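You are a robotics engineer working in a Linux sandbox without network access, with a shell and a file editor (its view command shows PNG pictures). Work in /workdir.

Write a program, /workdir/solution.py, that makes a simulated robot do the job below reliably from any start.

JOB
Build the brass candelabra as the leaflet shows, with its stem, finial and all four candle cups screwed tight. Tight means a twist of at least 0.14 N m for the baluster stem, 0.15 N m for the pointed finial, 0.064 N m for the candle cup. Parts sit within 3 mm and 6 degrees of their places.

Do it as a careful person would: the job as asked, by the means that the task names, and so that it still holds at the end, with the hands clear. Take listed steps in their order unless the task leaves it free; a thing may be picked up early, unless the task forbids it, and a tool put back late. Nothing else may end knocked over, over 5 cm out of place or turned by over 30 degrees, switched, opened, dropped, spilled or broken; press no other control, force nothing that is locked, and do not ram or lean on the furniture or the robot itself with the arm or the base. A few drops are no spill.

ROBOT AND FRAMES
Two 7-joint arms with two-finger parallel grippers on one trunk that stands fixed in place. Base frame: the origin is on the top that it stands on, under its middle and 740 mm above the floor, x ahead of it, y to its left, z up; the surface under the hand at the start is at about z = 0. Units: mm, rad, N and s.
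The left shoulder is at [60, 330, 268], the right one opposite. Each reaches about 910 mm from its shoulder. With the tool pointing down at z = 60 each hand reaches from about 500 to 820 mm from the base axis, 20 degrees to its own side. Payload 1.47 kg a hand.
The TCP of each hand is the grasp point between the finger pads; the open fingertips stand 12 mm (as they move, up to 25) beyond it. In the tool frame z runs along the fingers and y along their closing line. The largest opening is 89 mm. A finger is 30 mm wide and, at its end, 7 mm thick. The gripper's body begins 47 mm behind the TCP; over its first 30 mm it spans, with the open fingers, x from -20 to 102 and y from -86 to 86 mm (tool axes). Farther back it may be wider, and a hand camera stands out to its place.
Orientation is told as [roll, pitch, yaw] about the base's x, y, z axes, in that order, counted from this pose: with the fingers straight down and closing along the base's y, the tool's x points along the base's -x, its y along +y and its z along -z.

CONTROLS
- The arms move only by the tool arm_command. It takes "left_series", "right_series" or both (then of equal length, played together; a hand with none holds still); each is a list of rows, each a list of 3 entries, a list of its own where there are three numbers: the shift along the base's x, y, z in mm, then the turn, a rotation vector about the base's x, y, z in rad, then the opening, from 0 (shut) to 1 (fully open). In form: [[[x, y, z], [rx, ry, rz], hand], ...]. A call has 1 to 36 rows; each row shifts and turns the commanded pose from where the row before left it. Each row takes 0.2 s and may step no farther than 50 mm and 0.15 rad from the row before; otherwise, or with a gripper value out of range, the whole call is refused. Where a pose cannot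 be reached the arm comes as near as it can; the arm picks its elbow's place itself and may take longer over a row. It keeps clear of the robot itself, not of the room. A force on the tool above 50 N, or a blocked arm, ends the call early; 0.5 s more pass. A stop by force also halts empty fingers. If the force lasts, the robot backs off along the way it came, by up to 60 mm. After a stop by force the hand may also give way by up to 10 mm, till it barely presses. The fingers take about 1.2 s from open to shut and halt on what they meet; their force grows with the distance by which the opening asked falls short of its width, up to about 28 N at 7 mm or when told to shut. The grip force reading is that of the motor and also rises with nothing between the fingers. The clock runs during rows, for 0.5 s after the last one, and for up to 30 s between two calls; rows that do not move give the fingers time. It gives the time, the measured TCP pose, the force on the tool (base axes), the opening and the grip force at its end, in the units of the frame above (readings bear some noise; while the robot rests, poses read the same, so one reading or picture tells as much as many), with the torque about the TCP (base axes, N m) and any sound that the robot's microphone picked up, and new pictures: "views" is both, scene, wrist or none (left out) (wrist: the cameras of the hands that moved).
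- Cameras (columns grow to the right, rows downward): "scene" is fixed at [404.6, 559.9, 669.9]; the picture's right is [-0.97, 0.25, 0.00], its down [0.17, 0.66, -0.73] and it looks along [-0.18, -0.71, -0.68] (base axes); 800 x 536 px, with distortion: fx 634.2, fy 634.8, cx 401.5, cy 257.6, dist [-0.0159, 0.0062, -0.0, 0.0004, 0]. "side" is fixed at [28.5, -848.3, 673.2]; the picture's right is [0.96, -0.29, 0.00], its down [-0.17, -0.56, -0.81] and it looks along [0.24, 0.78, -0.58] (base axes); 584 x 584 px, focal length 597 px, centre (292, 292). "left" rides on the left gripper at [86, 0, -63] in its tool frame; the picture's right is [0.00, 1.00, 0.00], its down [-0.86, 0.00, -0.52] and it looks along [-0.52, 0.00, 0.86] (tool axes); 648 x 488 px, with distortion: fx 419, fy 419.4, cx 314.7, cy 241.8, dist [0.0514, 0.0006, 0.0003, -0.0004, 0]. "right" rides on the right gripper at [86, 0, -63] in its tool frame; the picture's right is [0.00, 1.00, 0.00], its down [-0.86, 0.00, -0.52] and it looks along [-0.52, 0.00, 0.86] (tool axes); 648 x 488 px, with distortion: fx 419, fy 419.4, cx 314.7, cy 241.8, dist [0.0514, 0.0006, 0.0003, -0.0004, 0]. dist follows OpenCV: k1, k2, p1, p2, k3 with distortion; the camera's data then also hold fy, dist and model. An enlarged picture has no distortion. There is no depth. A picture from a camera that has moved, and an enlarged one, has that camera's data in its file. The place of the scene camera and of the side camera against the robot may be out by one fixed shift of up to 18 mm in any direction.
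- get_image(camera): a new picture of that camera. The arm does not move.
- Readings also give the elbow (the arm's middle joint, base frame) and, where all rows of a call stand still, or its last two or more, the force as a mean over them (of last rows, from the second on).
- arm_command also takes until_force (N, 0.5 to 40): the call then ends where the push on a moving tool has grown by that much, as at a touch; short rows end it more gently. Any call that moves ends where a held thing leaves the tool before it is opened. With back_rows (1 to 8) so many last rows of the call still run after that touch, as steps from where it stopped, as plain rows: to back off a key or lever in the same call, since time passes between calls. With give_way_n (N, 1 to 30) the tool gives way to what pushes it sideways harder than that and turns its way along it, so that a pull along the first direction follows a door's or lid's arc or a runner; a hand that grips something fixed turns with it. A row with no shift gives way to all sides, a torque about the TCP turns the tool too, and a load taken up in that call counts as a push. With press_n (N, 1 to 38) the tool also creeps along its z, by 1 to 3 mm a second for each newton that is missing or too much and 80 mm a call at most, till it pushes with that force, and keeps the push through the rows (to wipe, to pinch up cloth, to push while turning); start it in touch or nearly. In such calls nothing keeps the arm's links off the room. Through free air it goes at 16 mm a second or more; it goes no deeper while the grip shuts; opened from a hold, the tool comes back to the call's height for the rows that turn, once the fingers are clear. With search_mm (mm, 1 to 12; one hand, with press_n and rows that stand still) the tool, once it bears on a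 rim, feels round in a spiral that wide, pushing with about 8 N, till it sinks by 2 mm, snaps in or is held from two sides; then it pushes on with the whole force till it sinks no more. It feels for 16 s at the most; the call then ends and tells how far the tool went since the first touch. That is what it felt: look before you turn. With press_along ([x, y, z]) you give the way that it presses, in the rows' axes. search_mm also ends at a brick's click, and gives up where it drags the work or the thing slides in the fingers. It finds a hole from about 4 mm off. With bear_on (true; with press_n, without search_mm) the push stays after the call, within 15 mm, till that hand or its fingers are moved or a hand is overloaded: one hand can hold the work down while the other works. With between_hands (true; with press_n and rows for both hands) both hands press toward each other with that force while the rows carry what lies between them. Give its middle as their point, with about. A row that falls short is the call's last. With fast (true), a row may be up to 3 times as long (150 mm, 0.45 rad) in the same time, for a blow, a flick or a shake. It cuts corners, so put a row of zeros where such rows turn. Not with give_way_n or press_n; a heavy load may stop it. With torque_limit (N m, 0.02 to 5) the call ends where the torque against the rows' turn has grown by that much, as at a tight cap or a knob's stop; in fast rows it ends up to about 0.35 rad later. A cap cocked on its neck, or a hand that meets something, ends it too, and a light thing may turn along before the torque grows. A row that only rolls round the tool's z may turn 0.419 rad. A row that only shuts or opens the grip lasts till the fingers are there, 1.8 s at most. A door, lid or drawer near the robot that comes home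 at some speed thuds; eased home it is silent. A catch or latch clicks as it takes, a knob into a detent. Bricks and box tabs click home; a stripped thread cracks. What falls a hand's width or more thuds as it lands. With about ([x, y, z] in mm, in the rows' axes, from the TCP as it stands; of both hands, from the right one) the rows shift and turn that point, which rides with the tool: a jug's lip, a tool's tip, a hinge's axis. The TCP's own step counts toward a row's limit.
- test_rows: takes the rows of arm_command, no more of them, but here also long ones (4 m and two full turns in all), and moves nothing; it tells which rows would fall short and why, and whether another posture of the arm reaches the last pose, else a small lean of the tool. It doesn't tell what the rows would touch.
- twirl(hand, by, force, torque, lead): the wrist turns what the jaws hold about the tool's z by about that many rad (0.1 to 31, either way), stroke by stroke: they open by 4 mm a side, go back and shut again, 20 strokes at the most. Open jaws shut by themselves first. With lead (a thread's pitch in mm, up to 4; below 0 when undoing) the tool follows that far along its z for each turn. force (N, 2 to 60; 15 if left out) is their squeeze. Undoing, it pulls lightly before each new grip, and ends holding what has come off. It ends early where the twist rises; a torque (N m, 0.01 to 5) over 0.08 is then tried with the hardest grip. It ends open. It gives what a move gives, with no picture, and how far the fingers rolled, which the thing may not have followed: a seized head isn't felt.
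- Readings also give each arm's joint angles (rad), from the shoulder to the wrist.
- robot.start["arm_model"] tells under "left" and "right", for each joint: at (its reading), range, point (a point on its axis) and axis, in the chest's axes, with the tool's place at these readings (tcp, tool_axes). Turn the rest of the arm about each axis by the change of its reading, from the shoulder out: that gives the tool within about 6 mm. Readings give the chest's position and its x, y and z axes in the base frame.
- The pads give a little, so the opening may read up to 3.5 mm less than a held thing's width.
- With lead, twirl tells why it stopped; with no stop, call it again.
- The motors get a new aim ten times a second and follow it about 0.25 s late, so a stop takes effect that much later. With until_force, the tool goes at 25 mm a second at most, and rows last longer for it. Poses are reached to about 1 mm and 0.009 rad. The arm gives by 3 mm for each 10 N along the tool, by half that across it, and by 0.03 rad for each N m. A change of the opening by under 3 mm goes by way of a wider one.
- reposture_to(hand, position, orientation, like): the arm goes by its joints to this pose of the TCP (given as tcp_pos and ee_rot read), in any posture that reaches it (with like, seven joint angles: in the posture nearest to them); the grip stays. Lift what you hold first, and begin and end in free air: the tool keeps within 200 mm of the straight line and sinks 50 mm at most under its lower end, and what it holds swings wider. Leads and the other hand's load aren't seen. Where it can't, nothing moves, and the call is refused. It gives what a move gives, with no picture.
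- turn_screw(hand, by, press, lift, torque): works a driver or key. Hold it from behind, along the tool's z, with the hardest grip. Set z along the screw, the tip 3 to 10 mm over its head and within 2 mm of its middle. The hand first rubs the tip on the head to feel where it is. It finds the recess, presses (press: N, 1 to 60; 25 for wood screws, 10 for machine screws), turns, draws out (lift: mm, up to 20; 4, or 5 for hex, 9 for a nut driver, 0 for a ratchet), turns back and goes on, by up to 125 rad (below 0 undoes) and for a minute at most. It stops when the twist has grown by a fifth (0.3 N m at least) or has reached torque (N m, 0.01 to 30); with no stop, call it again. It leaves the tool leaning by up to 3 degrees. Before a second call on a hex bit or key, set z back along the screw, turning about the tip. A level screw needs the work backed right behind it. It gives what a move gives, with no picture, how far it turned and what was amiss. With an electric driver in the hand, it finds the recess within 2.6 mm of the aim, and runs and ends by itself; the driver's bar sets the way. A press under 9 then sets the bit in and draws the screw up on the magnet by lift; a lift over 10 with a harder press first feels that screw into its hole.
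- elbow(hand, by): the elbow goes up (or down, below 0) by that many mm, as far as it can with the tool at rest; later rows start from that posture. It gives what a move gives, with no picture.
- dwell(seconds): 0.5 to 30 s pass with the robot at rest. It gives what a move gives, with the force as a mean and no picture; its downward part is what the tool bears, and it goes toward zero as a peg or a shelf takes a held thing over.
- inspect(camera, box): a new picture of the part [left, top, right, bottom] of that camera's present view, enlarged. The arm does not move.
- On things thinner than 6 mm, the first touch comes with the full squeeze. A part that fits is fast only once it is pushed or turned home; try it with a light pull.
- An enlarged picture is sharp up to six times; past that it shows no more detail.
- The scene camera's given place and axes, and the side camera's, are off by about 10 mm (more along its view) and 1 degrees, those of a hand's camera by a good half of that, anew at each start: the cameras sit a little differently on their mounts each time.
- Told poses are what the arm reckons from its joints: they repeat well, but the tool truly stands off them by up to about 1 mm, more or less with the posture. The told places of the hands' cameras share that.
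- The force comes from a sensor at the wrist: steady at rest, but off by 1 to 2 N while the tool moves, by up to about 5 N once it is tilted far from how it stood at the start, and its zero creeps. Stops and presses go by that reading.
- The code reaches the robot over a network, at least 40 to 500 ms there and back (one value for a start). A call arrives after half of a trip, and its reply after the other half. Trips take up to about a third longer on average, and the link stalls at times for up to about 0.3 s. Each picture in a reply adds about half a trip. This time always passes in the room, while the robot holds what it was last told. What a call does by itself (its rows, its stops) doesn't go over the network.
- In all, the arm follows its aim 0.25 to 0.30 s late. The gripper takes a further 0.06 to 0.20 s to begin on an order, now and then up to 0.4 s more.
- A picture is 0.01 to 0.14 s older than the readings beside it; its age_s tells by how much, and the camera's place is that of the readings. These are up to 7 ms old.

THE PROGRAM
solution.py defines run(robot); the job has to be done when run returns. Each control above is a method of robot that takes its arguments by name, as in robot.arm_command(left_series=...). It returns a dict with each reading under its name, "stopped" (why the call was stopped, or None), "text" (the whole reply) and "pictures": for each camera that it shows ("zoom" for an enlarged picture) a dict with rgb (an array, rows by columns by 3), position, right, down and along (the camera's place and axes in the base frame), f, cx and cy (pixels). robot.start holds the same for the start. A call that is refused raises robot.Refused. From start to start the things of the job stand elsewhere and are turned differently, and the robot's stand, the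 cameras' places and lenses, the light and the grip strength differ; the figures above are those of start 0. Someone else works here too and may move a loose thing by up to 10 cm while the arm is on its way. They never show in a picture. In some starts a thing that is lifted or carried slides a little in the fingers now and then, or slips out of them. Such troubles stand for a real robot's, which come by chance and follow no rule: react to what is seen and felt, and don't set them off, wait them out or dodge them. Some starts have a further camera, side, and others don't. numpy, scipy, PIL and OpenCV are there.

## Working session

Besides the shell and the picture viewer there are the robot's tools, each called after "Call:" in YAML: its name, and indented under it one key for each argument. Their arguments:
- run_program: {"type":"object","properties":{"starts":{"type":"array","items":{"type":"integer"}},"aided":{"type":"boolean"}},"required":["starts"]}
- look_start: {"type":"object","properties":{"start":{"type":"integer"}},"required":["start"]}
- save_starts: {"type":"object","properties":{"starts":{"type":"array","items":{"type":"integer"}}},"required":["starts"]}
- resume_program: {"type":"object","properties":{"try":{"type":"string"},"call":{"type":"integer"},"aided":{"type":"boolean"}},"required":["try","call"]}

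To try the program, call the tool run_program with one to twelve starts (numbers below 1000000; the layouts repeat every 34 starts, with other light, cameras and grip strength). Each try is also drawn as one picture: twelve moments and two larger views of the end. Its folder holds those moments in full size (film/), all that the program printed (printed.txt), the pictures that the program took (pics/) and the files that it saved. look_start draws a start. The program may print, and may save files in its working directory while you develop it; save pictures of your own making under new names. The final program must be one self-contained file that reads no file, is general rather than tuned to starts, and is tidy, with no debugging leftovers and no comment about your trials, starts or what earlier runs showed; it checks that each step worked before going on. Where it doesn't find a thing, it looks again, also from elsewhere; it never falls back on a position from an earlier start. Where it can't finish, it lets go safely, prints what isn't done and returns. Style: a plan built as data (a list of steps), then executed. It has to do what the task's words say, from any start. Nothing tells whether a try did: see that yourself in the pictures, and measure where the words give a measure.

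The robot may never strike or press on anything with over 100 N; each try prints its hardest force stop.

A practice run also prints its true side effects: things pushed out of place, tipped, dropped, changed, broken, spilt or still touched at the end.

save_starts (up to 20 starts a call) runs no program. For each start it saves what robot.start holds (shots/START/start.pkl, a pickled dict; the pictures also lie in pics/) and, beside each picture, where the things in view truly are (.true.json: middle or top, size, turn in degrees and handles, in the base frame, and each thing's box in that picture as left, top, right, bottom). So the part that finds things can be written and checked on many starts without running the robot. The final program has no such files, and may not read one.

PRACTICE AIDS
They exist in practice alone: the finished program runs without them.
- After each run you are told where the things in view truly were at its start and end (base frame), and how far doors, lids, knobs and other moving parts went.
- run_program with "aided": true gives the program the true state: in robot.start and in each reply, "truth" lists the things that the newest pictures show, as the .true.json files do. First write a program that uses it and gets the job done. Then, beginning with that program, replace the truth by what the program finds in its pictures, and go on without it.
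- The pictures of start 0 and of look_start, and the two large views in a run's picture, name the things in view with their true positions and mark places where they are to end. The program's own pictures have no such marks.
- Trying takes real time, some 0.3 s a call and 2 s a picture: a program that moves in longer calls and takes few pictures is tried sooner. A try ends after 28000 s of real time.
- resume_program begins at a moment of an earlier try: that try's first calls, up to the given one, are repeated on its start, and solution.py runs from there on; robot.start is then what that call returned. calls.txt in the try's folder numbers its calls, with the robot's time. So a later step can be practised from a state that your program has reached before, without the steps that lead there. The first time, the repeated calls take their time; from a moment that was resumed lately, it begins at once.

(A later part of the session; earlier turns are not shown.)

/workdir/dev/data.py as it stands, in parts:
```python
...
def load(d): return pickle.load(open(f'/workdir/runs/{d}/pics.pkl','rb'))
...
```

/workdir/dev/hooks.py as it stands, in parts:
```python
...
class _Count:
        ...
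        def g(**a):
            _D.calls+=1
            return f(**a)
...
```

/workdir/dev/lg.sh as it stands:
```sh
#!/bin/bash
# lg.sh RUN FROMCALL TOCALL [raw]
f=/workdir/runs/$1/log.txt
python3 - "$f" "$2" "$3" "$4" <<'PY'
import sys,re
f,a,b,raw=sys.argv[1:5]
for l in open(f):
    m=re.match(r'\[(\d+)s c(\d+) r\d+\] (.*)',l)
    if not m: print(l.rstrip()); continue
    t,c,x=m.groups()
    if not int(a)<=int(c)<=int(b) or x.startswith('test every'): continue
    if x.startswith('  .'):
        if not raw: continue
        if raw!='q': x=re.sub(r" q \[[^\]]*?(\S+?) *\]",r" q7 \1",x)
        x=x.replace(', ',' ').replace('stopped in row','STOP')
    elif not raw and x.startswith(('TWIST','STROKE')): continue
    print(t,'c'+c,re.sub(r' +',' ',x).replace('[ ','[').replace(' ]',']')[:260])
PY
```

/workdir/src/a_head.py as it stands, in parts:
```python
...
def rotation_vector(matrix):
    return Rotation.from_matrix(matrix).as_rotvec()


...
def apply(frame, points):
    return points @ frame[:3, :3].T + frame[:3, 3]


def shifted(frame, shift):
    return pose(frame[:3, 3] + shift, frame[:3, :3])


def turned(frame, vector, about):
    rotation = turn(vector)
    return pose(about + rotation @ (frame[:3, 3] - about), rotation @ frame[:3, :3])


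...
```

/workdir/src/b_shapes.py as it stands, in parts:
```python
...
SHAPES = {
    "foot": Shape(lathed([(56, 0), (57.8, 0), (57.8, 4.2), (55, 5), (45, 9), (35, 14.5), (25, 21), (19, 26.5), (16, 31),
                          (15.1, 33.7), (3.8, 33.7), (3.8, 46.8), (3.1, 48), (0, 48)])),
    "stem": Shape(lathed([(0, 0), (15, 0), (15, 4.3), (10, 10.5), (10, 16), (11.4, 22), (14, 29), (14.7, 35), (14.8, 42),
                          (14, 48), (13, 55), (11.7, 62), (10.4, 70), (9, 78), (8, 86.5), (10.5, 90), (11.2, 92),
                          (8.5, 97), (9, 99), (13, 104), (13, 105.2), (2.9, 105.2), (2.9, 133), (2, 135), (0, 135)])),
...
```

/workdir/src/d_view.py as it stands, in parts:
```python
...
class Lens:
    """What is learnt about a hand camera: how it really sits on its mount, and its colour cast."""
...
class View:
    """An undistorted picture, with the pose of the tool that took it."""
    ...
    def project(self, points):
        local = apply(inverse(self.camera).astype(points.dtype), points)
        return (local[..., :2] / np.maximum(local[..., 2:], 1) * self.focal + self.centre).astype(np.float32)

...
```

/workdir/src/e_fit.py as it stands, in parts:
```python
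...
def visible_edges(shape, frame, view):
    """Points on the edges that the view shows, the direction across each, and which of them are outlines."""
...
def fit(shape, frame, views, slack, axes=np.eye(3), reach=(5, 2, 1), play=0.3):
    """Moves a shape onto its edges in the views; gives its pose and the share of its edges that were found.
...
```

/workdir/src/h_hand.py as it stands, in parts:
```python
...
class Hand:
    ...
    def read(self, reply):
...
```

```bash
cd /workdir && dev/lg.sh 011_start0 0 2000 | cut -c1-170 | grep -v "SINK\|BRING" | head -150
```

```text
0 c0 STEP ('make_room',)
4 c3 STEP ('choose_site',)
104 c79 STOCK 16 [('foot', [248, -25, 24], 0, 0.38), ('stem', [471, 227, 68], 0, 0.34), ('pan', [246, -247, 20], 0, 0.29), ('pan', [159, -319, 21], 0, 0.26), ('pan', [239
104 c79 SITE [248.1 -24.63 24.05] 4.257716 [260. 4.] 2.6661208
104 c79 STEP ('clear_site',)
104 c79 PICK cup [397. -56. 21.] tilt 0 pinch 0 cost 1.0 fetch r[397. -56. 45.] lean 0 c0.0 bring r[360. 260. 45.] lean 0 c1.0
137 c87 FIT 1 cup at [396.66 -55.91 0.] moved [-0.3 -0.12 -0.] [0.01 0.01 -0.02] support 0.39
154 c97 HOLD 2 cup at [360.63 258.43 53.29] moved [-0.47 0.18 1.21] [-0.42 -0.4 -0.02] support 0.48
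163 c102 STEP ('stand_foot',)
163 c102 PICK foot [248. -25. 24.] tilt 0 pinch 0 cost 0.0 fetch l[248. -25. 60.] lean 0 c0.0 bring l[260. 4. 60.] lean 0 c0.0
175 c111 FIT 3 foot at [248.31 -24.53 0.04] moved [0.22 0.11 -0.01] [-0.01 -0.01 0.2] support 0.55
182 c116 SETBACK stand_foot () the fingers did not shut on the foot
283 c192 STOCK 16 [('foot', [321, -22, 24], 0, 0.4), ('stem', [471, 227, 68], 0, 0.33), ('pan', [245, -247, 20], 0, 0.28), ('pan', [238, -326, 20], 0, 0.27), ('pan', [158
283 c192 PICK foot [321. -22. 24.] tilt 0 pinch 0 cost 0.0 fetch l[321. -22. 60.] lean 0 c0.0 bring l[260. 4. 60.] lean 0 c0.0
317 c201 FIT 4 foot at [321.15 -22.25 0.15] moved [0.62 -0.03 0.09] [0.01 0.01 0.27] support 0.54
327 c209 HOLD 5 foot at [260.47 4.01 20.32] moved [0.62 -0.05 0.08] [0.07 0.3 -0.] support 0.58
335 c214 STEP ('mount', 'stem', 1)
335 c214 PICK stem [471. 227. 68.] tilt 0 pinch 0 cost 0.0 fetch l[471. 227. 103.] lean 0 c0.0 bring l[259. 4. 136.] lean 0 c0.0
342 c222 FIT 6 stem at [471.37 226.79 0.] moved [0.21 0.24 -0.01] [0. -0.06 -1.16] support 0.42
359 c232 HOLD 7 stem at [258.65 4.18 101.56] moved [-0.16 0. 1.74] [0.27 0.3 -0.01] support 0.27
363 c237 FIT 8 foot at [259.57 3.29 0.11] moved [0.39 -1.02 0.11] [-0.05 -0.04 -0.72] support 0.52
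450 c290 FIT 9 stem at [260.3 2.05 33.34] moved [1.13 -0.7 -0.47] [-0.41 0.34 -0.52] support 0.23
450 c290 FIT 10 stem at [260.29 2.04 33.48] moved [1.13 -0.72 -7.48] [-0.39 0.35 -0.96] support 0.23
450 c290 FIT 11 stem at [261.24 -1.15 40.57] moved [1.65 -2.3 -7.57] [-1.77 0. 1.06] support 0.11
450 c290 SEAT stem [0.72 -1.17 -0.47] 0.5 0.23
450 c290 STEP ('mount', 'hub', 1)
452 c291 PICK arm [102. 24. 41.] tilt 21 pinch 4 cost 5.0 fetch r[110. 48. 86.] lean 11 c0.1 bring r[438. 308. 62.] lean 21 c2.3
463 c300 FIT 12 arm at [96.61 -1. 0.8] moved [-0.76 0. -0.01] [-0.04 -0.19 -0.51] support 0.28
479 c310 HOLD 13 arm at [477.98 372.69 54.07] moved [0.06 0.03 1.24] [-0.1 0.34 -0.28] support 0.43
488 c315 PICK hub [110. 70. 9.] tilt 0 pinch 0 cost 2.3 fetch r[110. 70. 26.] lean 0 c3.4 bring r[260. 2. 165.] lean 0 c0.0
498 c323 FIT 14 hub at [109.37 69.56 0.01] moved [-0.78 -0.22 0.] [0. 0. -0.03] support 0.56
514 c333 HOLD 15 hub at [259.91 2.41 222.52] moved [-0.11 -0.11 1.08] [-0.14 0.14 -0.04] support 0.46
518 c338 FIT 16 stem at [259.96 2.9 33.28] moved [-0.35 0.87 -0.53] [-0.01 -0.01 -1.37] support 0.22
534 c349 FIT 17 hub at [260.22 2.67 138.29] moved [0.28 -0.29 -0.18] [0.2 0.07 0.08] support 0.39
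534 c349 FIT 18 hub at [260.19 2.7 138.48] moved [0.25 -0.28 -14.9] [0.29 0.09 0.06] support 0.39
534 c349 FIT 19 hub at [258.27 4.87 171.21] moved [-1.62 1.91 2.93] [0.22 0.36 -4.58] support 0.05
534 c349 SEAT hub [0.24 -0.23 0.] 0.3 0.39
534 c349 STEP ('mount', 'finial', 1)
537 c350 PICK finial [219. -153. 34.] tilt 0 pinch 0 cost 0.0 fetch l[219. -153. 56.] lean 0 c0.0 bring l[260. 3. 212.] lean 0 c0.0
547 c355 test left hand would fall short: row 12 (row 12: the arm would meet the other arm; short by 0.0 mm and 0.122 rad; no clear posture reaches the last pose from her
550 c360 FIT 20 finial at [220.06 -153.45 0.] moved [0.83 -0.07 -0.] [-0.01 0.03 -0.11] support 0.47
563 c370 HOLD 21 finial at [260.24 2.04 222.34] moved [0.69 -0.02 1.26] [0.13 -0.56 -0.] support 0.29
567 c375 FIT 22 hub at [260.73 2.45 138.5] moved [0.54 -0.24 0.02] [-0.01 0. 0.08] support 0.35
699 c452 FIT 23 finial at [262.64 2.27 155.93] moved [1.96 -0.11 -0.57] [-0.13 0.08 0.95] support 0.22
699 c452 FIT 24 finial at [262.67 2.24 156.18] moved [1.99 -0.15 -6.22] [-0.1 0.08 0.93] support 0.23
699 c452 FIT 25 finial at [262.21 0.46 160.36] moved [1.21 -2.92 -7.95] [1.57 -0.46 0.22] support 0.11
699 c452 SEAT finial [1.94 -0.21 -0.32] 0.1 0.23
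699 c452 STEP ('mount', 'arm', 1)
700 c453 PICK arm [308. -131. 29.] tilt 1 pinch 0 cost 1.2 fetch l[294. -130. 44.] lean 1 c0.0 bring l[293. -28. 183.] lean 0 c1.1
708 c461 FIT 26 arm at [270.93 -128.25 0.16] moved [0.93 0.06 -0.02] [0.95 -0.11 0.15] support 0.47
721 c471 HOLD 27 arm at [276.37 15.46 210.56] moved [-0.29 -0.16 1.7] [-0.16 -0.67 -0.33] support 0.21
725 c476 FIT 28 hub at [262.59 2.29 138.54] moved [-0.08 0.06 0.04] [-0.01 -0. -1.91] support 0.36
740 c487 FIT 29 arm at [276.22 14.68 139.69] moved [0.35 -0.1 -0.9] [-1.36 0.88 -0.28] support 0.27
740 c487 FIT 30 arm at [276.25 14.63 139.91] moved [0.38 -0.13 -9.19] [-1.37 0.88 -0.28] support 0.27
740 c487 FIT 31 arm at [278.15 16.5 156.93] moved [2.72 1.83 -1.23] [-1.91 1.49 -0.6] support 0.09
740 c487 SEAT arm [-0.18 -0.67 0.37] 1.6 0.27
740 c487 STEP ('mount', 'arm', 2)
741 c488 PICK arm [177. 127. 29.] tilt 0 pinch 0 cost 1.2 fetch r[173. 140. 44.] lean 0 c0.0 bring r[233. 34. 183.] lean 0 c1.1
755 c497 FIT 32 arm at [167.39 163.49 0.47] moved [-0.44 0.07 0.04] [0.21 -0.12 -0.02] support 0.43
772 c507 HOLD 33 arm at [248.9 16.28 210.3] moved [0.27 -0.13 1.69] [-0.16 -0.37 -0.32] support 0.2
776 c512 FIT 34 hub at [261.88 2.12 138.35] moved [-0.7 -0.17 -0.19] [0.01 -0. -0.27] support 0.35
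791 c523 FIT 35 arm at [248.65 15.82 138.37] moved [-0.64 0.18 -1.7] [-0.66 -0.86 -0.14] support 0.33
791 c523 FIT 36 arm at [248.74 15.84 138.67] moved [-0.58 0.21 -9.94] [-0.71 -0.89 -0.11] support 0.33
791 c523 FIT 37 arm at [247.52 16.72 155.31] moved [-2.13 1.28 -2.3] [-1.1 -1.56 -0.1] support 0.08
791 c523 SEAT arm [-0.28 -0.21 -0.99] 1.1 0.33
791 c523 STEP ('mount', 'arm', 3)
792 c524 PICK arm [322. 180. 35.] tilt 10 pinch 0 cost 2.3 fetch r[311. 193. 47.] lean 10 c0.1 bring r[291. -29. 183.] lean 0 c1.1
802 c532 FIT 38 arm at [298.63 204.74 0.38] moved [-1.03 -0.21 -0.27] [0.48 0.14 0.11] support 0.43
816 c542 HOLD 39 arm at [274.34 -12.13 210.32] moved [0.11 -0.11 0.88] [-0.27 -0.49 -1.19] support 0.21
820 c547 FIT 40 hub at [261.66 1.94 138.17] moved [-0.22 -0.18 -0.19] [0. -0. 0.1] support 0.35
835 c558 FIT 41 arm at [274.36 -12.29 138.32] moved [0.25 -0.53 -1.52] [0.85 0.57 0.52] support 0.3
835 c558 FIT 42 arm at [274.3 -11.88 139.38] moved [0.29 -0.27 -9.21] [1.1 0.84 0.43] support 0.3
835 c558 FIT 43 arm at [275.64 -11.67 155.85] moved [-0.06 -0.33 0.04] [-0.38 -0.39 -1.77] support 0.08
835 c558 SEAT arm [-0.33 0.07 0.21] 1.4 0.3
835 c558 STEP ('mount', 'arm', 4)
837 c559 PICK arm [460. 340. 29.] tilt 0 pinch 0 cost 1.2 fetch l[467. 352. 44.] lean 0 c0.0 bring l[230. -27. 183.] lean 0 c1.1
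849 c568 FIT 44 arm at [474.18 376.5 0.21] moved [-3.81 2.92 0.04] [-2.15 -2.31 3.86] support 0.07
849 c568 SETBACK mount ('arm', 4) the arm is no longer where it was
950 c644 FIT 45 foot at [262.37 2.22 0.04] moved [0.7 0.28 -0.07] [-0.07 0.01 0.] support 0.44
950 c644 STOCK 16 [('pan', [245, -247, 20], 0, 0.27), ('pan', [159, -319, 21], 0, 0.25), ('pan', [238, -326, 20], 0, 0.26), ('pan', [166, -240, 20], 0, 0.22), ('cup', [36
950 c644 PICK arm [436. 356. 8.] tilt 81 pinch 7 cost 2.6 fetch l[478. 380. 28.] lean 0 c0.0 bring l[360. 44. 308.] lean 81 c1.0
991 c653 FIT 46 arm at [476.68 380.19 3.66] moved [0.26 -0.08 -0.66] [-1.21 -1.24 -0.07] support 0.47
1001 c660 refused it found no way there; nothing moved
1011 c666 HOLD 47 arm at [341.96 26.02 330.91] moved [-0.67 0.07 1.2] [0.18 -0.19 -0.41] support 0.47
1012 c667 PICK arm [370. 0. 335.] tilt 0 pinch 0 cost 2.8 fetch r[364. 7. 350.] lean 15 c0.3 bring r[228. -30. 182.] lean 15 c0.9
1022 c675 FIT 48 arm at [341.87 27.65 306.8] moved [-1.37 -0.39 -1.04] [1.14 0.96 -0.73] support 0.35
1042 c688 HOLD 49 arm at [248.77 -11.29 209.79] moved [-0.68 -0.13 0.21] [0.22 -0.42 -0.23] support 0.38
1046 c693 FIT 50 hub at [261.86 2.11 138.46] moved [-0.5 -0.07 0.3] [-0. 0. 0.18] support 0.38
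1063 c706 FIT 51 arm at [248.03 -10.76 138.92] moved [-0.55 0.06 -1.17] [0.8 -0.54 -0.54] support 0.48
1063 c706 FIT 52 arm at [248.09 -10.63 139.22] moved [-0.52 0.16 -9.43] [0.85 -0.62 -0.52] support 0.49
1063 c706 FIT 53 arm at [248.23 -9.54 154.] moved [-0.27 0.92 -3.35] [1.08 -0.8 -0.07] support 0.14
1063 c706 SEAT arm [0.02 0.32 -0.24] 1.1 0.49
1063 c706 STEP ('mount', 'pan', 1)
1065 c707 PICK pan [245. -247. 20.] tilt 0 pinch 0 cost 2.0 fetch l[249. -244. 39.] lean 15 c0.2 bring l[323. -61. 208.] lean 15 c0.3
1078 c716 FIT 54 pan at [246.61 -247. 16.03] moved [1.26 -0.35 0.6] [0.01 0.01 1.78] support 0.47
1092 c726 HOLD 55 pan at [325.39 -64.77 250.41] moved [0.26 0.07 0.58] [0.35 -0.21 0.09] support 0.37
1096 c731 FIT 56 arm at [275.24 -12.1 139.62] moved [0.47 -0.71 0.19] [0.1 0.01 -0.37] support 0.32
1110 c742 FIT 57 pan at [325.78 -65.13 183.5] moved [0.58 -0.18 -0.29] [0.9 0.91 0.12] support 0.43
1110 c742 FIT 58 pan at [325.8 -65.13 183.57] moved [0.59 -0.18 -6.22] [0.89 0.88 0.12] support 0.43
1110 c742 FIT 59 pan at [325.87 -65.17 183.79] moved [0.63 -0.21 -11.99] [1. 0.33 29.06] support 0.31
1110 c742 SEAT pan [0.51 -0.1 -0.22] 1.2 0.43
1110 c742 STEP ('mount', 'pan', 2)
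1111 c743 PICK pan [166. -240. 20.] tilt 0 pinch 0 cost 2.4 fetch l[166. -236. 40.] lean 15 c0.1 bring l[195. -56. 208.] lean 15 c0.3
1113 c745 test left hand would fall short: row 1, 2, 3, 4, 5, 6, 7 (row 1: the arm would meet the other arm; short by 32.0 mm and 0.0 rad; another posture of the arm reac
1113 c745 PICK pan [166. -240. 20.] tilt 0 pinch 0 cost 2.8 fetch l[169. -237. 40.] lean 15 c0.2 bring l[202. 65. 207.] lean 15 c0.6
1119 c749 test left hand would fall short: row 9, 10, 11, 12 (row 9: the arm would meet the other arm; short by 0.0 mm and 0.122 rad; no clear posture reaches the last po
1122 c754 FIT 60 pan at [166.86 -239.83 15.58] moved [0.98 -0.27 0.1] [-0.01 0.02 -1.38] support 0.47
1138 c764 HOLD 61 pan at [328.95 63.85 249.84] moved [-0.16 -0.26 1.23] [0.22 -0.38 -0.13] support 0.29
1141 c769 FIT 62 arm at [276.13 15.02 139.35] moved [-0.13 0.93 -0.48] [0.26 0.07 0.12] support 0.28
1156 c780 FIT 63 pan at [329.28 64.44 183.16] moved [0.13 -0.34 -0.36] [-0.76 1.14 0.47] support 0.41
1156 c780 FIT 64 pan at [329.31 64.44 183.23] moved [0.15 -0.34 -6.28] [-0.76 1.1 0.47] support 0.41
1156 c780 FIT 65 pan at [333.26 66.11 190.12] moved [3.84 1.21 -5.4] [0.65 -1.81 -0.42] support 0.13
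1156 c780 SEAT pan [0.05 -0.41 -0.28] 1.3 0.41
1156 c780 STEP ('mount', 'pan', 3)
1157 c781 PICK pan [238. -326. 20.] tilt 0 pinch 0 cost 1.1 fetch l[238. -326. 40.] lean 0 c0.2 bring l[196. -60. 208.] lean 0 c0.0
1157 c782 refused it found no way there; nothing moved
1161 c785 refused it found no way there; nothing moved
1161 c785 PICK pan [238. -326. 20.] tilt 0 pinch 0 cost 1.1 fetch l[238. -326. 40.] lean 0 c0.2 bring l[196. -60. 208.] lean 0 c0.0
1161 c786 refused it found no way there; nothing moved
1163 c789 refused it found no way there; nothing moved
1163 c789 PICK pan [238. -326. 20.] tilt 0 pinch 0 cost 1.3 fetch l[238. -326. 40.] lean 0 c0.2 bring l[196. -60. 208.] lean 0 c0.0
1163 c790 refused it found no way there; nothing moved
1166 c793 refused it found no way there; nothing moved
1166 c793 PICK pan [238. -326. 20.] tilt 0 pinch 0 cost 1.3 fetch l[238. -326. 40.] lean 0 c0.2 bring l[196. -60. 208.] lean 0 c0.0
1166 c794 refused it found no way there; nothing moved
1168 c797 refused it found no way there; nothing moved
1168 c797 PICK pan [238. -326. 20.] tilt 0 pinch 1 cost 3.3 fetch l[238. -326. 44.] lean 0 c0.2 bring l[196. -60. 212.] lean 0 c0.0
1168 c798 refused it found no way there; nothing moved
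1171 c801 refused it found no way there; nothing moved
1171 c801 PICK pan [238. -326. 20.] tilt 0 pinch 1 cost 4.2 fetch l[238. -326. 44.] lean 0 c1.3 bring l[196. -60. 212.] lean 0 c0.0
1171 c802 refused it found no way there; nothing moved
1174 c805 refused it found no way there; nothing moved
1174 c805 PICK pan [238. -326. 20.] tilt 0 pinch 0 cost 4.3 fetch r[244. -331. 38.] lean 30 c1.0 bring r[206. 72. 205.] lean 30 c0.9
1187 c814 FIT 66 pan at [238.08 -326.07 15.85] moved [-0.08 0.29 0.4] [0.01 0.01 4.54] support 0.52
1206 c824 HOLD 67 pan at [199.48 69.02 248.92] moved [-0.42 -0.03 0.39] [-0.03 -0.52 0.02] support 0.5
1209 c829 FIT 68 arm at [248.83 15.59 139.2] moved [0.15 -0.11 0.89] [-0.11 0.24 -0.72] support 0.39
1223 c840 FIT 69 pan at [199.75 68.86 183.41] moved [0.13 0.15 -0.54] [-0.81 -0.33 -0.13] support 0.51
1223 c840 FIT 70 pan at [199.76 68.86 183.48] moved [0.14 0.15 -6.48] [-0.8 -0.36 -0.13] support 0.51
1223 c840 FIT 71 pan at [199.77 68.86 183.54] moved [0.15 0.15 -12.42] [-0.8 -0.4 -0.11] support 0.5
1223 c840 SEAT pan [0.17 0.08 -0.48] 0.9 0.51
1223 c840 STEP ('mount', 'pan', 4)
1225 c841 PICK pan [159. -319. 21.] tilt 0 pinch 0 cost 5.8 fetch l[164. -314. 38.] lean 30 c0.4 bring l[197. -68. 206.] lean 30 c1.3
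1231 c843 refused it found no way there; nothing moved
1237 c846 refused it found no way there; nothing moved
1237 c846 PICK pan [159. -319. 21.] tilt 0 pinch 0 cost 6.3 fetch l[163. -313. 38.] lean 30 c0.5 bring l[202. -64. 206.] lean 30 c0.9
1237 c847 refused it found no way there; nothing moved
1242 c850 refused it found no way there; nothing moved
1242 c850 PICK pan [159. -319. 21.] tilt 0 pinch 2 cost 7.3 fetch l[165. -314. 43.] lean 45 c0.6 bring l[202. -65. 211.] lean 45 c1.5
1248 c852 test left hand would fall short: row 8 (row 8: the arm would meet the robot's body; short by 24.0 mm and 0.0 rad; no clear posture reaches the last pose from he
1248 c852 PICK pan [159. -319. 21.] tilt 0 pinch 0 cost 7.3 fetch l[162. -321. 40.] lean 15 c3.8 bring l[196. -64. 208.] lean 15 c0.6
```

```bash
cd /workdir && dev/lg.sh 011_start0 852 2000 | cut -c1-170 | grep -v "BRING\|FIT" | head -70; dev/lg.sh 011_start0 112 116 r
```

```text
1248 c852 test left hand would fall short: row 8 (row 8: the arm would meet the robot's body; short by 24.0 mm and 0.0 rad; no clear posture reaches the last pose from he
1248 c852 PICK pan [159. -319. 21.] tilt 0 pinch 0 cost 7.3 fetch l[162. -321. 40.] lean 15 c3.8 bring l[196. -64. 208.] lean 15 c0.6
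1248 c853 refused it found no way there; nothing moved
1255 c856 refused it found no way there; nothing moved
1255 c856 PICK pan [159. -319. 21.] tilt 0 pinch 1 cost 7.6 fetch l[168. -320. 41.] lean 30 c0.2 bring l[197. -69. 209.] lean 30 c1.3
1255 c857 refused it found no way there; nothing moved
1259 c860 refused it found no way there; nothing moved
1259 c860 PICK pan [159. -319. 21.] tilt 0 pinch 2 cost 8.7 fetch l[167. -318. 43.] lean 45 c0.4 bring l[202. -65. 211.] lean 45 c1.5
1285 c878 HOLD 73 pan at [197.76 -61.65 248.74] moved [-2.49 0. 1.79] [0.25 -27.51 0.13] support 0.44
1290 c883 SETBACK mount ('pan', 4) the hand has no room at the seat of the pan
1294 c888 HOLD 75 pan at [282.03 -220.2 63.46] moved [-0.52 -0.18 -1.01] [0.11 -0.19 0.13] support 0.48
1304 c893 PICK pan [281. -220. 14.] tilt 27 pinch 0 cost 1.1 fetch l[279. -218. 33.] lean 7 c0.0 bring l[202. -64. 207.] lean 27 c0.8
1310 c901 SETBACK mount ('pan', 4) the pan lies too near to something for that grasp
1312 c902 PICK pan [281. -220. 10.] tilt 14 pinch 0 cost 0.5 fetch l[281. -218. 29.] lean 5 c0.0 bring l[195. -57. 208.] lean 15 c0.3
1319 c910 SETBACK mount ('pan', 4) the pan lies too near to something for that grasp
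1321 c911 PICK pan [282. -220. 9.] tilt 8 pinch 0 cost 0.4 fetch l[284. -218. 28.] lean 8 c0.1 bring l[196. -61. 208.] lean 0 c0.0
1328 c919 SETBACK mount ('pan', 4) the pan lies too near to something for that grasp
1330 c920 PICK pan [282. -220. 10.] tilt 13 pinch 0 cost 0.4 fetch l[283. -220. 29.] lean 2 c0.0 bring l[195. -57. 208.] lean 15 c0.3
1354 c938 HOLD 80 pan at [195.84 -60.6 249.99] moved [-0.16 -0.11 0.93] [-0.01 -2.13 -0.01] support 0.41
1366 c947 SINK 0.6 [-0.2 0.6 1.8] [-0.12 -1.04]
1372 c954 SEAT pan [-0.17 -0.48 0.12] 1.1 0.47
1372 c954 STEP ('mount', 'cup', 1)
1374 c955 PICK cup [362. 260. 21.] tilt 0 pinch 0 cost 0.0 fetch r[362. 260. 45.] lean 0 c0.0 bring r[196. -61. 230.] lean 0 c0.0
1403 c974 HOLD 86 cup at [194.48 -61.36 248.88] moved [-0.23 0.08 1.62] [-0.24 -0.21 -0.01] support 0.5
1413 c983 SINK 7.8 [-0.1 -0.2 0.3] [-0.01 -0.18]
1415 c984 SINK 3.3 [-0.8 -0.8 1.3] [-0.31 -0.18]
1476 c1021 SEAT cup [-0.31 -0.1 -1.31] 1.2 0.33
1476 c1021 STEP ('mount', 'cup', 2)
1478 c1022 PICK cup [372. -264. 21.] tilt 0 pinch 0 cost 0.0 fetch l[372. -264. 45.] lean 0 c0.0 bring l[325. -64. 231.] lean 0 c0.0
1504 c1041 HOLD 92 cup at [325.42 -63.49 249.2] moved [-0.59 -0.17 2.] [0.07 -0.46 -0.01] support 0.47
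1515 c1050 SINK 1.6 [-0.3 0.1 1.] [0.21 0.18]
1576 c1086 SEAT cup [0.34 0.95 -1.93] 1.6 0.32
1576 c1086 STEP ('mount', 'cup', 3)
1577 c1087 PICK cup [378. -325. 21.] tilt 0 pinch 0 cost 0.4 fetch r[378. -325. 45.] lean 0 c0.4 bring r[200. 69. 231.] lean 0 c0.0
1605 c1106 HOLD 98 cup at [200.93 68.5 249.35] moved [-0. -0.13 1.35] [0.5 -0.19 -0.] support 0.43
1616 c1115 SINK 3.4 [-0.5 0.5 1.] [0.31 0.05]
1690 c1160 SEAT cup [-0.1 -0.18 -1.51] 1.6 0.34
1690 c1160 STEP ('mount', 'cup', 4)
1693 c1161 PICK cup [495. -373. 21.] tilt 0 pinch 0 cost 0.0 fetch r[495. -373. 45.] lean 0 c0.0 bring r[330. 64. 230.] lean 0 c0.0
1716 c1179 HOLD 104 cup at [332.81 64.13 254.09] moved [-1.19 0.06 -3.93] [-0.26 -4.86 -0.02] support 0.16
1727 c1188 SINK 5.4 [-0.2 -0.3 2.2] [1.16 1.07]
1729 c1189 SINK 5.2 [-0.3 -0.2 2.7] [1.36 0.57]
1731 c1190 SINK 4.9 [-0.4 -0.1 3.2] [1.46 0.77]
1733 c1191 SINK 4.2 [-0.7 -0.6 4.7] [1.56 1.57]
1744 c1195 SETBACK mount ('cup', 4) the part is no longer between the fingers
1758 c1206 SETBACK mount ('cup', 4) the cup is no longer where it was
1856 c1282 STOCK 16 []
1893 c1291 SETBACK mount ('cup', 4) the cup is no longer where it was
1989 c1367 STOCK 16 []
2025 c1376 SETBACK mount ('cup', 4) the cup is no longer where it was
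2120 c1452 STOCK 16 []
2156 c1461 SETBACK mount ('cup', 4) the cup is no longer where it was
2252 c1537 STOCK 16 []
2291 c1546 SETBACK mount ('cup', 4) the cup is no longer where it was
2388 c1622 STOCK 16 []
177 c112  . l [248.7 -23.6 95.2] [0. -0. 1.55] F [0.0 0.1 0.6] T [-0.01 -0.01 0.0] g 17.9 q7 -0.52 left joints allow a turn about the tool's z of: [2.443 -3.491]
179 c113  . l [248.0 -25.4 60.6] [0. 0. 1.55] F [0.0 0.2 0.7] T [-0.03 -0.01 0.01] g 17.9 q7 -0.51 left joints allow a turn about the tool's z of: [2.618 -3.491]
180 c114  . l [248.0 -24.0 60.4] [-0.01 0. 1.55] F [0.0 0.4 0.3] T [-0.05 -0.01 0.01] g 17.9 q7 -0.5 left joints allow a turn about the tool's z of: [2.618 -3.491]
181 c115  . l [248.0 -24.0 60.4] [-0.01 0. 1.55] F [-0.4 0.4 0.2] T [-0.06 -0.08 0.0] g 0.0 q7 -0.5 left joints allow a turn about the tool's z of: [2.618 -3.491]
182 c116  . l [248.1 -24.0 60.4] [-0.01 0. 1.55] F [-0.2 0.5 0.1] T [-0.08 -0.04 0.0] g 22.1 q7 -0.5 left joints allow a turn about the tool's z of: [2.618 -3.491]
182 c116 SETBACK stand_foot () the fingers did not shut on the foot
```

```bash
cd /workdir && dev/lg.sh 011_start0 1168 1197 r | cut -c1-200 | sed 's/right joints allow.*\]//'; ls runs/011_start0/fits | grep "10[2-6]_"; python3 -c "
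import cv2,numpy as np,glob
fs=[glob.glob(f'runs/011_start0/fits/{n}_*')[0] for n in ('103','104','098','105')]
ims=[cv2.imread(f) for f in fs]
a=np.vstack([ims[0],np.hstack([ims[1],ims[2]]),ims[3]]); cv2.imwrite('view/a.png',cv2.resize(a,None,fx=.85,fy=.85))"
```

```text
1702 c1168  . r [495.5 -371.9 174.5] [-0. 0. -2.92] F [-0.2 0.1 0.2] T [-0.04 -0.03 0.01] g 42.4 q7 -0.32 
1702 c1169 FIT 103 cup at [494.88 -372.95 0.] moved [0.09 -0.07 0.] [0.01 0.01 0.11] support 0.44
1704 c1170  . r [494.6 -372.9 79.9] [-0. 0. -2.92] F [-0.2 0.1 0.3] T [-0.02 -0.03 0.01] g 42.4 q7 -0.33 
1706 c1171  . r [495.3 -372.9 44.7] [0.01 0. -2.92] F [-0.2 0.4 0.4] T [-0.07 -0.03 0.01] g 42.4 q7 -0.3 
1707 c1172  . r [495.4 -373.0 45.0] [0.01 0. -2.92] F [-0.2 0.3 0.6] T [-0.05 -0.02 0.01] g 42.4 q7 -0.3 
1708 c1173  . r [494.9 -373.6 44.4] [-0. -0. -2.92] F [-0.8 0.0 0.8] T [-0.03 -0.06 0.0] g 27.3 q7 -0.32 
1710 c1174  . r [494.9 -373.3 64.6] [-0. -0. -2.92] F [-0.3 0.1 -0.4] T [-0.02 -0.05 0.01] g 27.3 q7 -0.32 
1710 c1174 BRING r[330. 64. 230.] lean 0 c0.0
1712 c1175  . r [494.7 -373.5 329.7] [-0. -0. -2.92] F [-0.3 0.0 -0.4] T [-0.01 -0.05 0.01] g 27.3 q7 -0.32 
1715 c1176  . r [329.7 64.5 330.1] [0.01 -0. -0.04] F [-0.3 0.5 -0.3] T [-0.08 -0.05 0.01] g 26.8 q7 -2.13
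1716 c1178  . r [330.2 64.3 294.5] [-0.01 0.01 -0.04] F [-0.4 0.2 -0.3] T [-0.04 -0.07 0.01] g 26.8 q7 -2.13 
1716 c1179 HOLD 104 cup at [332.81 64.13 254.09] moved [-1.19 0.06 -3.93] [-0.26 -4.86 -0.02] support 0.16
1718 c1181  . r [329.9 64.5 294.6] [-0.01 -0.01 -1.59] F [0.0 0.4 -0.3] T [-0.06 -0.01 0.01] g 26.8 q7 -0.58 
1720 c1183  . r [330.5 64.2 294.4] [-0. 0.01 -0.04] F [-0.3 0.2 -0.7] T [-0.03 -0.04 0.01] g 26.8 q7 -2.13 
1720 c1184 FIT 105 arm at [275.06 14.44 139.68] moved [-1.14 -0.01 0.03] [-0.11 0.51 0.51] support 0.26
1722 c1185  . r [329.5 64.9 251.1] [-0.01 0.08 -0.04] F [-0.2 0.2 -0.3] T [-0.03 -0.05 0.01] g 26.8 q7 -2.17 
1723 c1186  . r [328.3 63.7 238.2] [-0.01 0.08 -0.04] F [-0.1 0.4 -0.6] T [-0.06 -0.02 0.01] g 26.8 q7 -2.17 
1724 c1187  . r [330.0 64.7 238.4] [-0. 0.09 -0.04] F [0.0 0.3 -0.6] T [-0.05 0.0 0.01] g 26.8 q7 -2.17 
1727 c1188  . r [330.4 65.5 231.5] [-0.01 0.09 -0.04] F [-0.2 0.0 1.6] T [-0.06 0.0 0.02] g 26.8 q7 -2.17  STOP 9 (right hand): the force
1727 c1188 SINK 5.4 [-0.2 -0.3 2.2] [1.16 1.07]
1729 c1189  . r [330.6 65.0 231.3] [-0. 0.09 -0.04] F [-0.3 0.1 2.1] T [-0.08 -0.03 0.01] g 26.8 q7 -2.18  STOP 6 (right hand): the force
1729 c1189 SINK 5.2 [-0.3 -0.2 2.7] [1.36 0.57]
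1731 c1190  . r [330.7 65.2 231.0] [0. 0.09 -0.04] F [-0.4 0.2 2.6] T [-0.07 -0.03 0.02] g 26.8 q7 -2.18  STOP 7 (right hand): the force 
1731 c1190 SINK 4.9 [-0.4 -0.1 3.2] [1.46 0.77]
1733 c1191  . r [330.8 66.0 230.3] [0.01 0.08 -0.04] F [-0.7 -0.3 4.1] T [-0.03 -0.03 0.0] g 26.8 q7 -2.17  STOP 7 (right hand): the forc
1733 c1191 SINK 4.2 [-0.7 -0.6 4.7] [1.56 1.57]
1737 c1192  . r [329.4 65.2 230.7] [-0.01 0.08 1.36] F [-0.4 0.4 3.7] T [-0.04 -0.01 0.01] g 26.8 q7 2.81 
1737 c1192 STROKE 0.78 [329.4 65.2 230.7] [-0.4 0.4 3.7] [-0.04 -0.01 0.01]
1739 c1193  . r [329.3 64.9 231.0] [-0.01 0.09 1.36] F [-0.3 0.3 0.3] T [-0.04 -0.04 0.01] g 38.0 q7 2.81  heard: thud
1742 c1194  . r [329.8 64.7 229.5] [-0. 0.08 0.59] F [-0.4 0.4 0.3] T [-0.07 -0.05 0.01] g 38.0 q7 -2.76 
1744 c1195  . r [329.7 64.7 229.4] [-0. 0.08 0.59] F [-0.3 0.5 0.4] T [-0.08 -0.06 0.01] g 0.0 q7 -2.76 
1744 c1195 SETBACK mount ('cup', 4) the part is no longer between the fingers
1745 c1196  . r [329.7 64.7 229.4] [-0. 0.08 0.59] F [-0.3 0.5 0.3] T [-0.07 -0.05 0.01] g 14.0 q7 -2.76 
1746 c1197  . r [330.0 63.9 329.7] [-0. 0.08 0.59] F [-0.2 0.3 0.1] T [-0.07 -0.05 0.01] g 14.0 q7 -2.76 
102_fit_cup.jpg
103_fit_cup.jpg
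104_hold_cup.jpg
105_fit_arm.jpg
106_fit_cup.jpg
```

View /workdir/view/a.png

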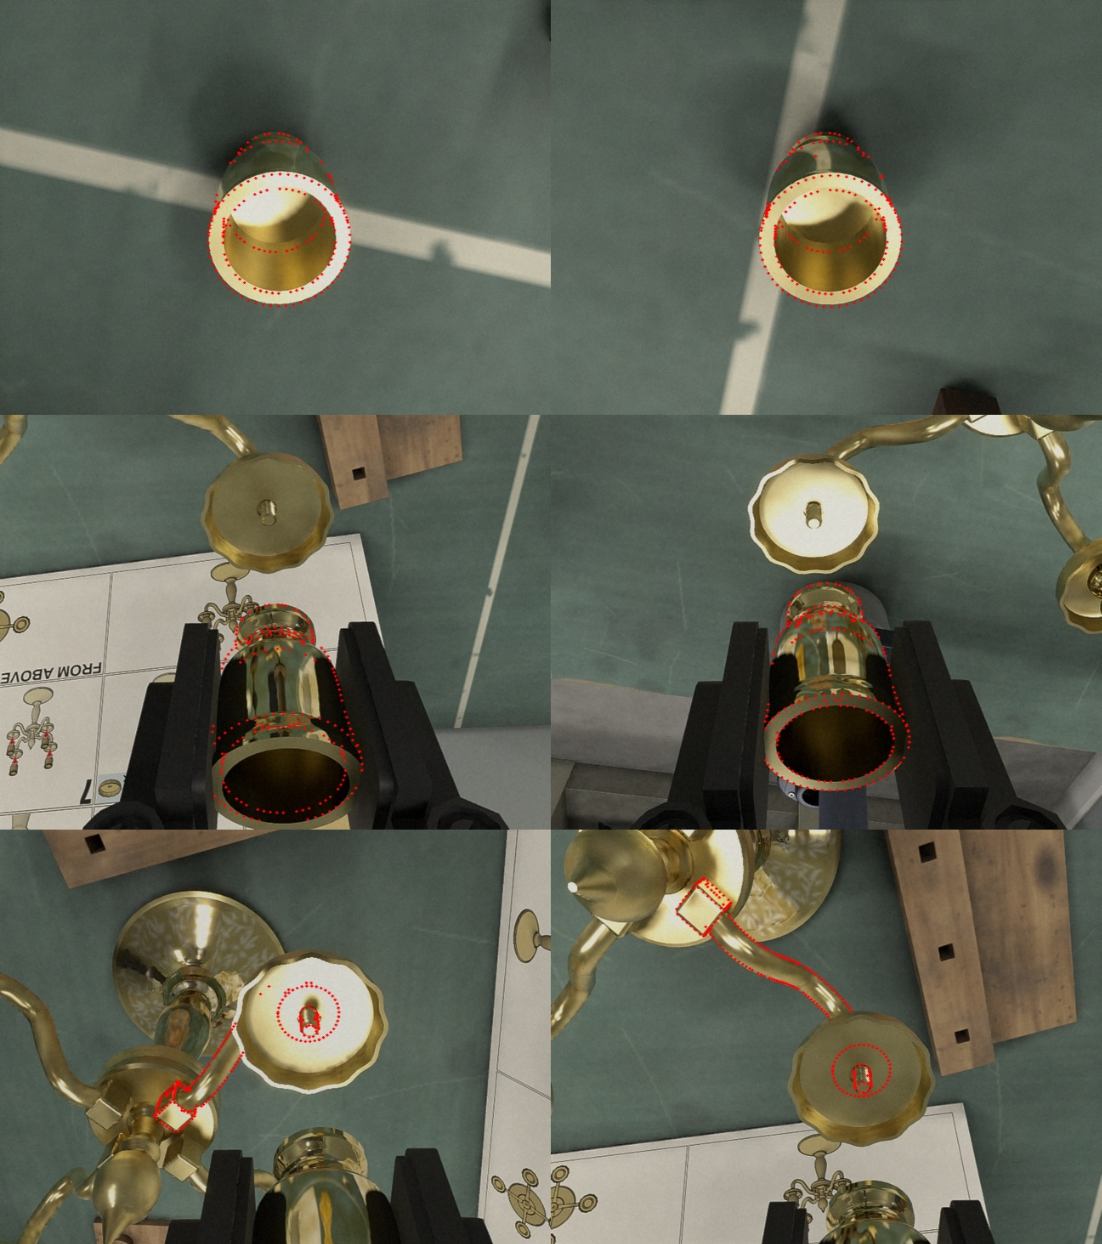

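```bash
cd /workdir && for d in runs/009* runs/011*; do echo $d $(ls -l --time-style=+%H:%M:%S $d | awk '{print $6,$7}' | grep -v "^ " | sort | sed -n '1p;$p' | tr '\n' ' '); done; cat dev/lib.py; sed -n 28,66p src/e_fit.py; ls runs/011_start0; tail -5 runs/011_start0/printed.txt
```

```text
runs/009_start0 00:00:00 calls.txt 20:23:49 ground.pkl
runs/009_start1 00:00:00 calls.txt 20:23:52 ground.pkl
runs/009_start10 00:00:00 calls.txt 20:24:01 ground.pkl
runs/009_start17 00:00:00 calls.txt 20:24:04 ground.pkl
runs/009_start25 00:00:00 calls.txt 20:24:07 ground.pkl
runs/009_start33 00:00:00 calls.txt 20:24:10 ground.pkl
runs/009_start4 00:00:00 calls.txt 20:23:55 ground.pkl
runs/009_start7 00:00:00 calls.txt 20:23:58 ground.pkl
runs/011_start0 00:00:00 calls.txt 21:36:22 film
runs/011_start6 00:00:00 calls.txt 21:07:09 film
import glob,os,sys,pickle,time
for _f in sorted(glob.glob('/workdir/src/*.py')): exec(compile(open(_f).read(),_f,'exec'))
np.set_printoptions(precision=2,suppress=True,linewidth=170)
def edge_marks(view, image, points, across, outline, reach):
    """The strongest changes met across each edge point: how far off they are (mm), and how strong (0 to 1)."""
    step = max(1 / view.pixels_per_mm(points[0]), reach / 30)
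    offsets = np.arange(-int(reach / step) - 4, int(reach / step) + 5) * step
    sideways = np.cross(across, unit(points - view.camera[:3, 3]))
    lines = points[:, None] + offsets[:, None] * across[:, None]
    profile = np.mean([view.sample(image, lines + shift * sideways[:, None]) for shift in (-0.5, -0.17, 0.17, 0.5)], 0)
    slope = np.linalg.norm(ndimage.gaussian_filter1d(profile[..., :3], 1.0, axis=1, order=1), axis=2)
    drop = np.roll(profile[..., 3], 3, 1) - np.roll(profile[..., 3], -3, 1)
    drop = np.where(outline[:, None], np.maximum(drop, 0), np.maximum(np.abs(drop), 0.25))
    before, after = np.roll(slope, 1, 1), np.roll(slope, -1, 1)
    strength = (slope > before) * (slope >= after) * slope ** 2 / (slope ** 2 + 0.012 ** 2) * (0.15 + 0.85 * drop)
    strength[:, :3] = strength[:, -3:] = 0
    place = offsets + step * (after - before) / (2 * np.maximum(2 * slope - before - after, 1e-9))
    best = np.argsort(-strength, axis=1)[:, :4]
    return np.take_along_axis(place, best, 1), np.take_along_axis(strength, best, 1)


def edge_image(view):
    return np.dstack([np.sqrt(view.rgb / np.float32(255)), view.brass()])


def fit(shape, frame, views, slack, axes=np.eye(3), reach=(5, 2, 1), play=0.3):
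    """Moves a shape onto its edges in the views; gives its pose and the share of its edges that were found.

    slack: how far it may shift along (mm) and turn about (degrees) the axes; play: how far a view may be off (mm).
    """
    images = [edge_image(view) for view in views]
    stiffness = 1 / np.r_[slack[:3], np.radians(slack[3:]), np.full(2 * len(views), play)] ** 2
    moved, support = np.zeros(len(stiffness)), 0.0
    for width in reach:
        centre, rows, marks = apply(frame, shape.middle), [], []
        for k, (view, image) in enumerate(zip(views, images)):
            points, across, outline = visible_edges(shape, frame, view)
            if len(points) > 10:
                row = np.zeros((len(points), len(stiffness)))
                row[:, :6] = np.c_[across @ axes, np.cross(points - centre, across) @ axes]
                row[:, 6 + 2 * k:8 + 2 * k] = across @ view.camera[:3, :2]
                rows.append(row)
calls.txt
film
film.png
fits
log.txt
pics
printed.txt
solution.py
stock0.pkl
stock1.pkl
stock2.pkl
stock3.pkl
stock4.pkl
stock5.pkl
stock6.pkl
stock7.pkl
mount('cup', 4): the cup is no longer where it was
mount('cup', 4): the cup is no longer where it was
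mount('cup', 4): the cup is no longer where it was
mount('cup', 4): the cup is no longer where it was
Not done: ('mount', 'cup', 4) ('retighten', 'finial')
```

```bash
cd /workdir && for d in runs/009* runs/011*; do echo $d $(ls $d | tr '\n' ' ' | cut -c1-100) $(tail -1 $d/log.txt 2>/dev/null| cut -c1-40) $(tail -1 $d/printed.txt | cut -c1-100); done; du -sh runs/* | tail -4; df -h /workdir | tail -1
cat > dev/hold.py <<'EOF'
exec(open('/workdir/dev/lib.py').read())
def loadfit(run,n):
    d=pickle.load(open(f'/workdir/runs/{run}/fits/{n:03d}.pkl','rb')); vs=[]
    for v in d['views']:
        w=View.__new__(View); w.__dict__.update(v); w.rgb=cv2.imdecode(v['rgb'],1); w.screens=np.float32(v['screens']); w.load=np.float32(v['load'])
        w.lens=Lens(); w.lens.__dict__.update(v['lens']); vs.append(w)
    d['views']=vs; return d
def drawfit(kind,frame,v):
    im=v.rgb.copy(); p,a,o=visible_edges(SHAPES[kind],frame,v)
    for uv in (v.project(p) if len(p) else []): cv2.circle(im,tuple((uv*8).round().astype(int).tolist()),8,(255,0,0),-1,cv2.LINE_AA,3)
    return cv2.resize(im,(648,488))[:,:,::-1]
EOF
cat > /tmp/t.py <<'EOF'
exec(open('/workdir/dev/hold.py').read())
d=loadfit('011_start0',104); v=d['views'][0]; ax=d['axes']; g=d['guess']; sh=SHAPES['cup']; piv=apply(g,np.array([0,0,33.]))
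res=[];t=time.time()
for dx,dz,by in itertools.product(range(-12,13,4),range(-15,16,5),(-.3,-.15,0,.15,.3)):
    f,s=fit(sh,shifted(turned(g,by*ax[:,1],piv),ax@[dx,0,dz]),[v],(2,.3,3,.7,3,1),ax,reach=(4,2,1),play=.2)
    res.append((s,(apply(f,np.array([0,0,33.]))-piv)@ax,np.degrees(rotation_vector(f[:3,:3]@g[:3,:3].T))@ax,f))
print((time.time()-t)/len(res))
res.sort(key=lambda r:-r[0])
for r in res[:10]: print(r[:3])
cv2.imwrite('view/a.png',drawfit('cup',res[0][3],v))
EOF
python3 /tmp/t.py
```

```text
runs/009_start0 cal.pkl calls.txt film film.png ground.pkl log.txt parts.pkl pics pics.pkl printed.txt solution.py [468] r rep [-0.99 -0.43 0. 2.02 0.
runs/009_start1 cal.pkl calls.txt film film.png ground.pkl log.txt parts.pkl pics pics.pkl printed.txt solution.py [527] r rep [-0.99 -0.43 0. 2.02 -0.
runs/009_start10 cal.pkl calls.txt film film.png ground.pkl log.txt parts.pkl pics pics.pkl printed.txt solution.py [504] r rep [-0.99 -0.43 0. 2.02 -0.
runs/009_start17 cal.pkl calls.txt film film.png ground.pkl log.txt parts.pkl pics pics.pkl printed.txt solution.py [527] r rep [-0.99 -0.43 0. 2.02 0.
runs/009_start25 cal.pkl calls.txt film film.png ground.pkl log.txt parts.pkl pics pics.pkl printed.txt solution.py [472] r rep [-0.99 -0.43 0. 2.02 0.
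runs/009_start33 cal.pkl calls.txt film film.png ground.pkl log.txt parts.pkl pics pics.pkl printed.txt solution.py [510] r rep [-0.99 -0.43 0. 2.02 0.
runs/009_start4 cal.pkl calls.txt film film.png ground.pkl log.txt parts.pkl pics pics.pkl printed.txt solution.py [441] r rep [-0.99 -0.43 0. 2.02 -0.
runs/009_start7 cal.pkl calls.txt film film.png ground.pkl log.txt parts.pkl pics pics.pkl printed.txt solution.py [455] r rep [-0.99 -0.43 0. 2.02 -0.
runs/011_start0 calls.txt film film.png fits log.txt pics printed.txt solution.py stock0.pkl stock1.pkl stock2.pkl s [2415s c1623 r4071] . r [362.6, -801.5 Not done: ('mount', 'cup', 4) ('retighten', 'finial')
runs/011_start6 calls.txt film film.png fits log.txt pics printed.txt solution.py stock0.pkl stock1.pkl stock2.pkl s [1520s c910 r2312] . l [362.8, 801.4, Not done: ('mount', 'arm', 4) ('mount', 'pan', 1) ('mount', 'pan', 2) ('mount', 'pan', 3) ('mount',
83M	runs/009_start7
16M	runs/010_start10
290M	runs/011_start0
187M	runs/011_start6
/dev/vda        252G  3.3G   78G   5% /
0.03563759959473902
(0.43954045466932173, array([-0.53,  0.19, -6.39]), array([-0.1 ,  0.32, -0.  ]))
(0.43918734031325923, array([-0.3 ,  0.18, -6.54]), array([-0.1 ,  0.27,  0.01]))
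(0.43896923240410984, array([-0.94,  0.21, -6.07]), array([-0.13,  0.45,  0.  ]))
(0.43126206694648067, array([-0.42,  0.19, -6.41]), array([-0.09,  0.31,  0.01]))
(0.4283135430283877, array([-0.63,  0.21, -6.28]), array([-0.09,  0.36, -0.  ]))
(0.4138550915547566, array([-0.89,  0.21, -6.12]), array([-0.11,  0.42,  0.  ]))
(0.2818841761627084, array([-3.14,  0.22, -5.3 ]), array([-0.03,  4.94,  0.02]))
(0.26854485903646014, array([-3.33,  0.19, -5.14]), array([-0.13,  5.06,  0.04]))
(0.26584023835163706, array([-4.81,  0.22, -4.58]), array([-0.19,  6.9 ,  0.07]))
(0.26445043362675136, array([  4.58,  -0.12, -11.4 ]), array([-0.01, -2.46, -0.03]))
```

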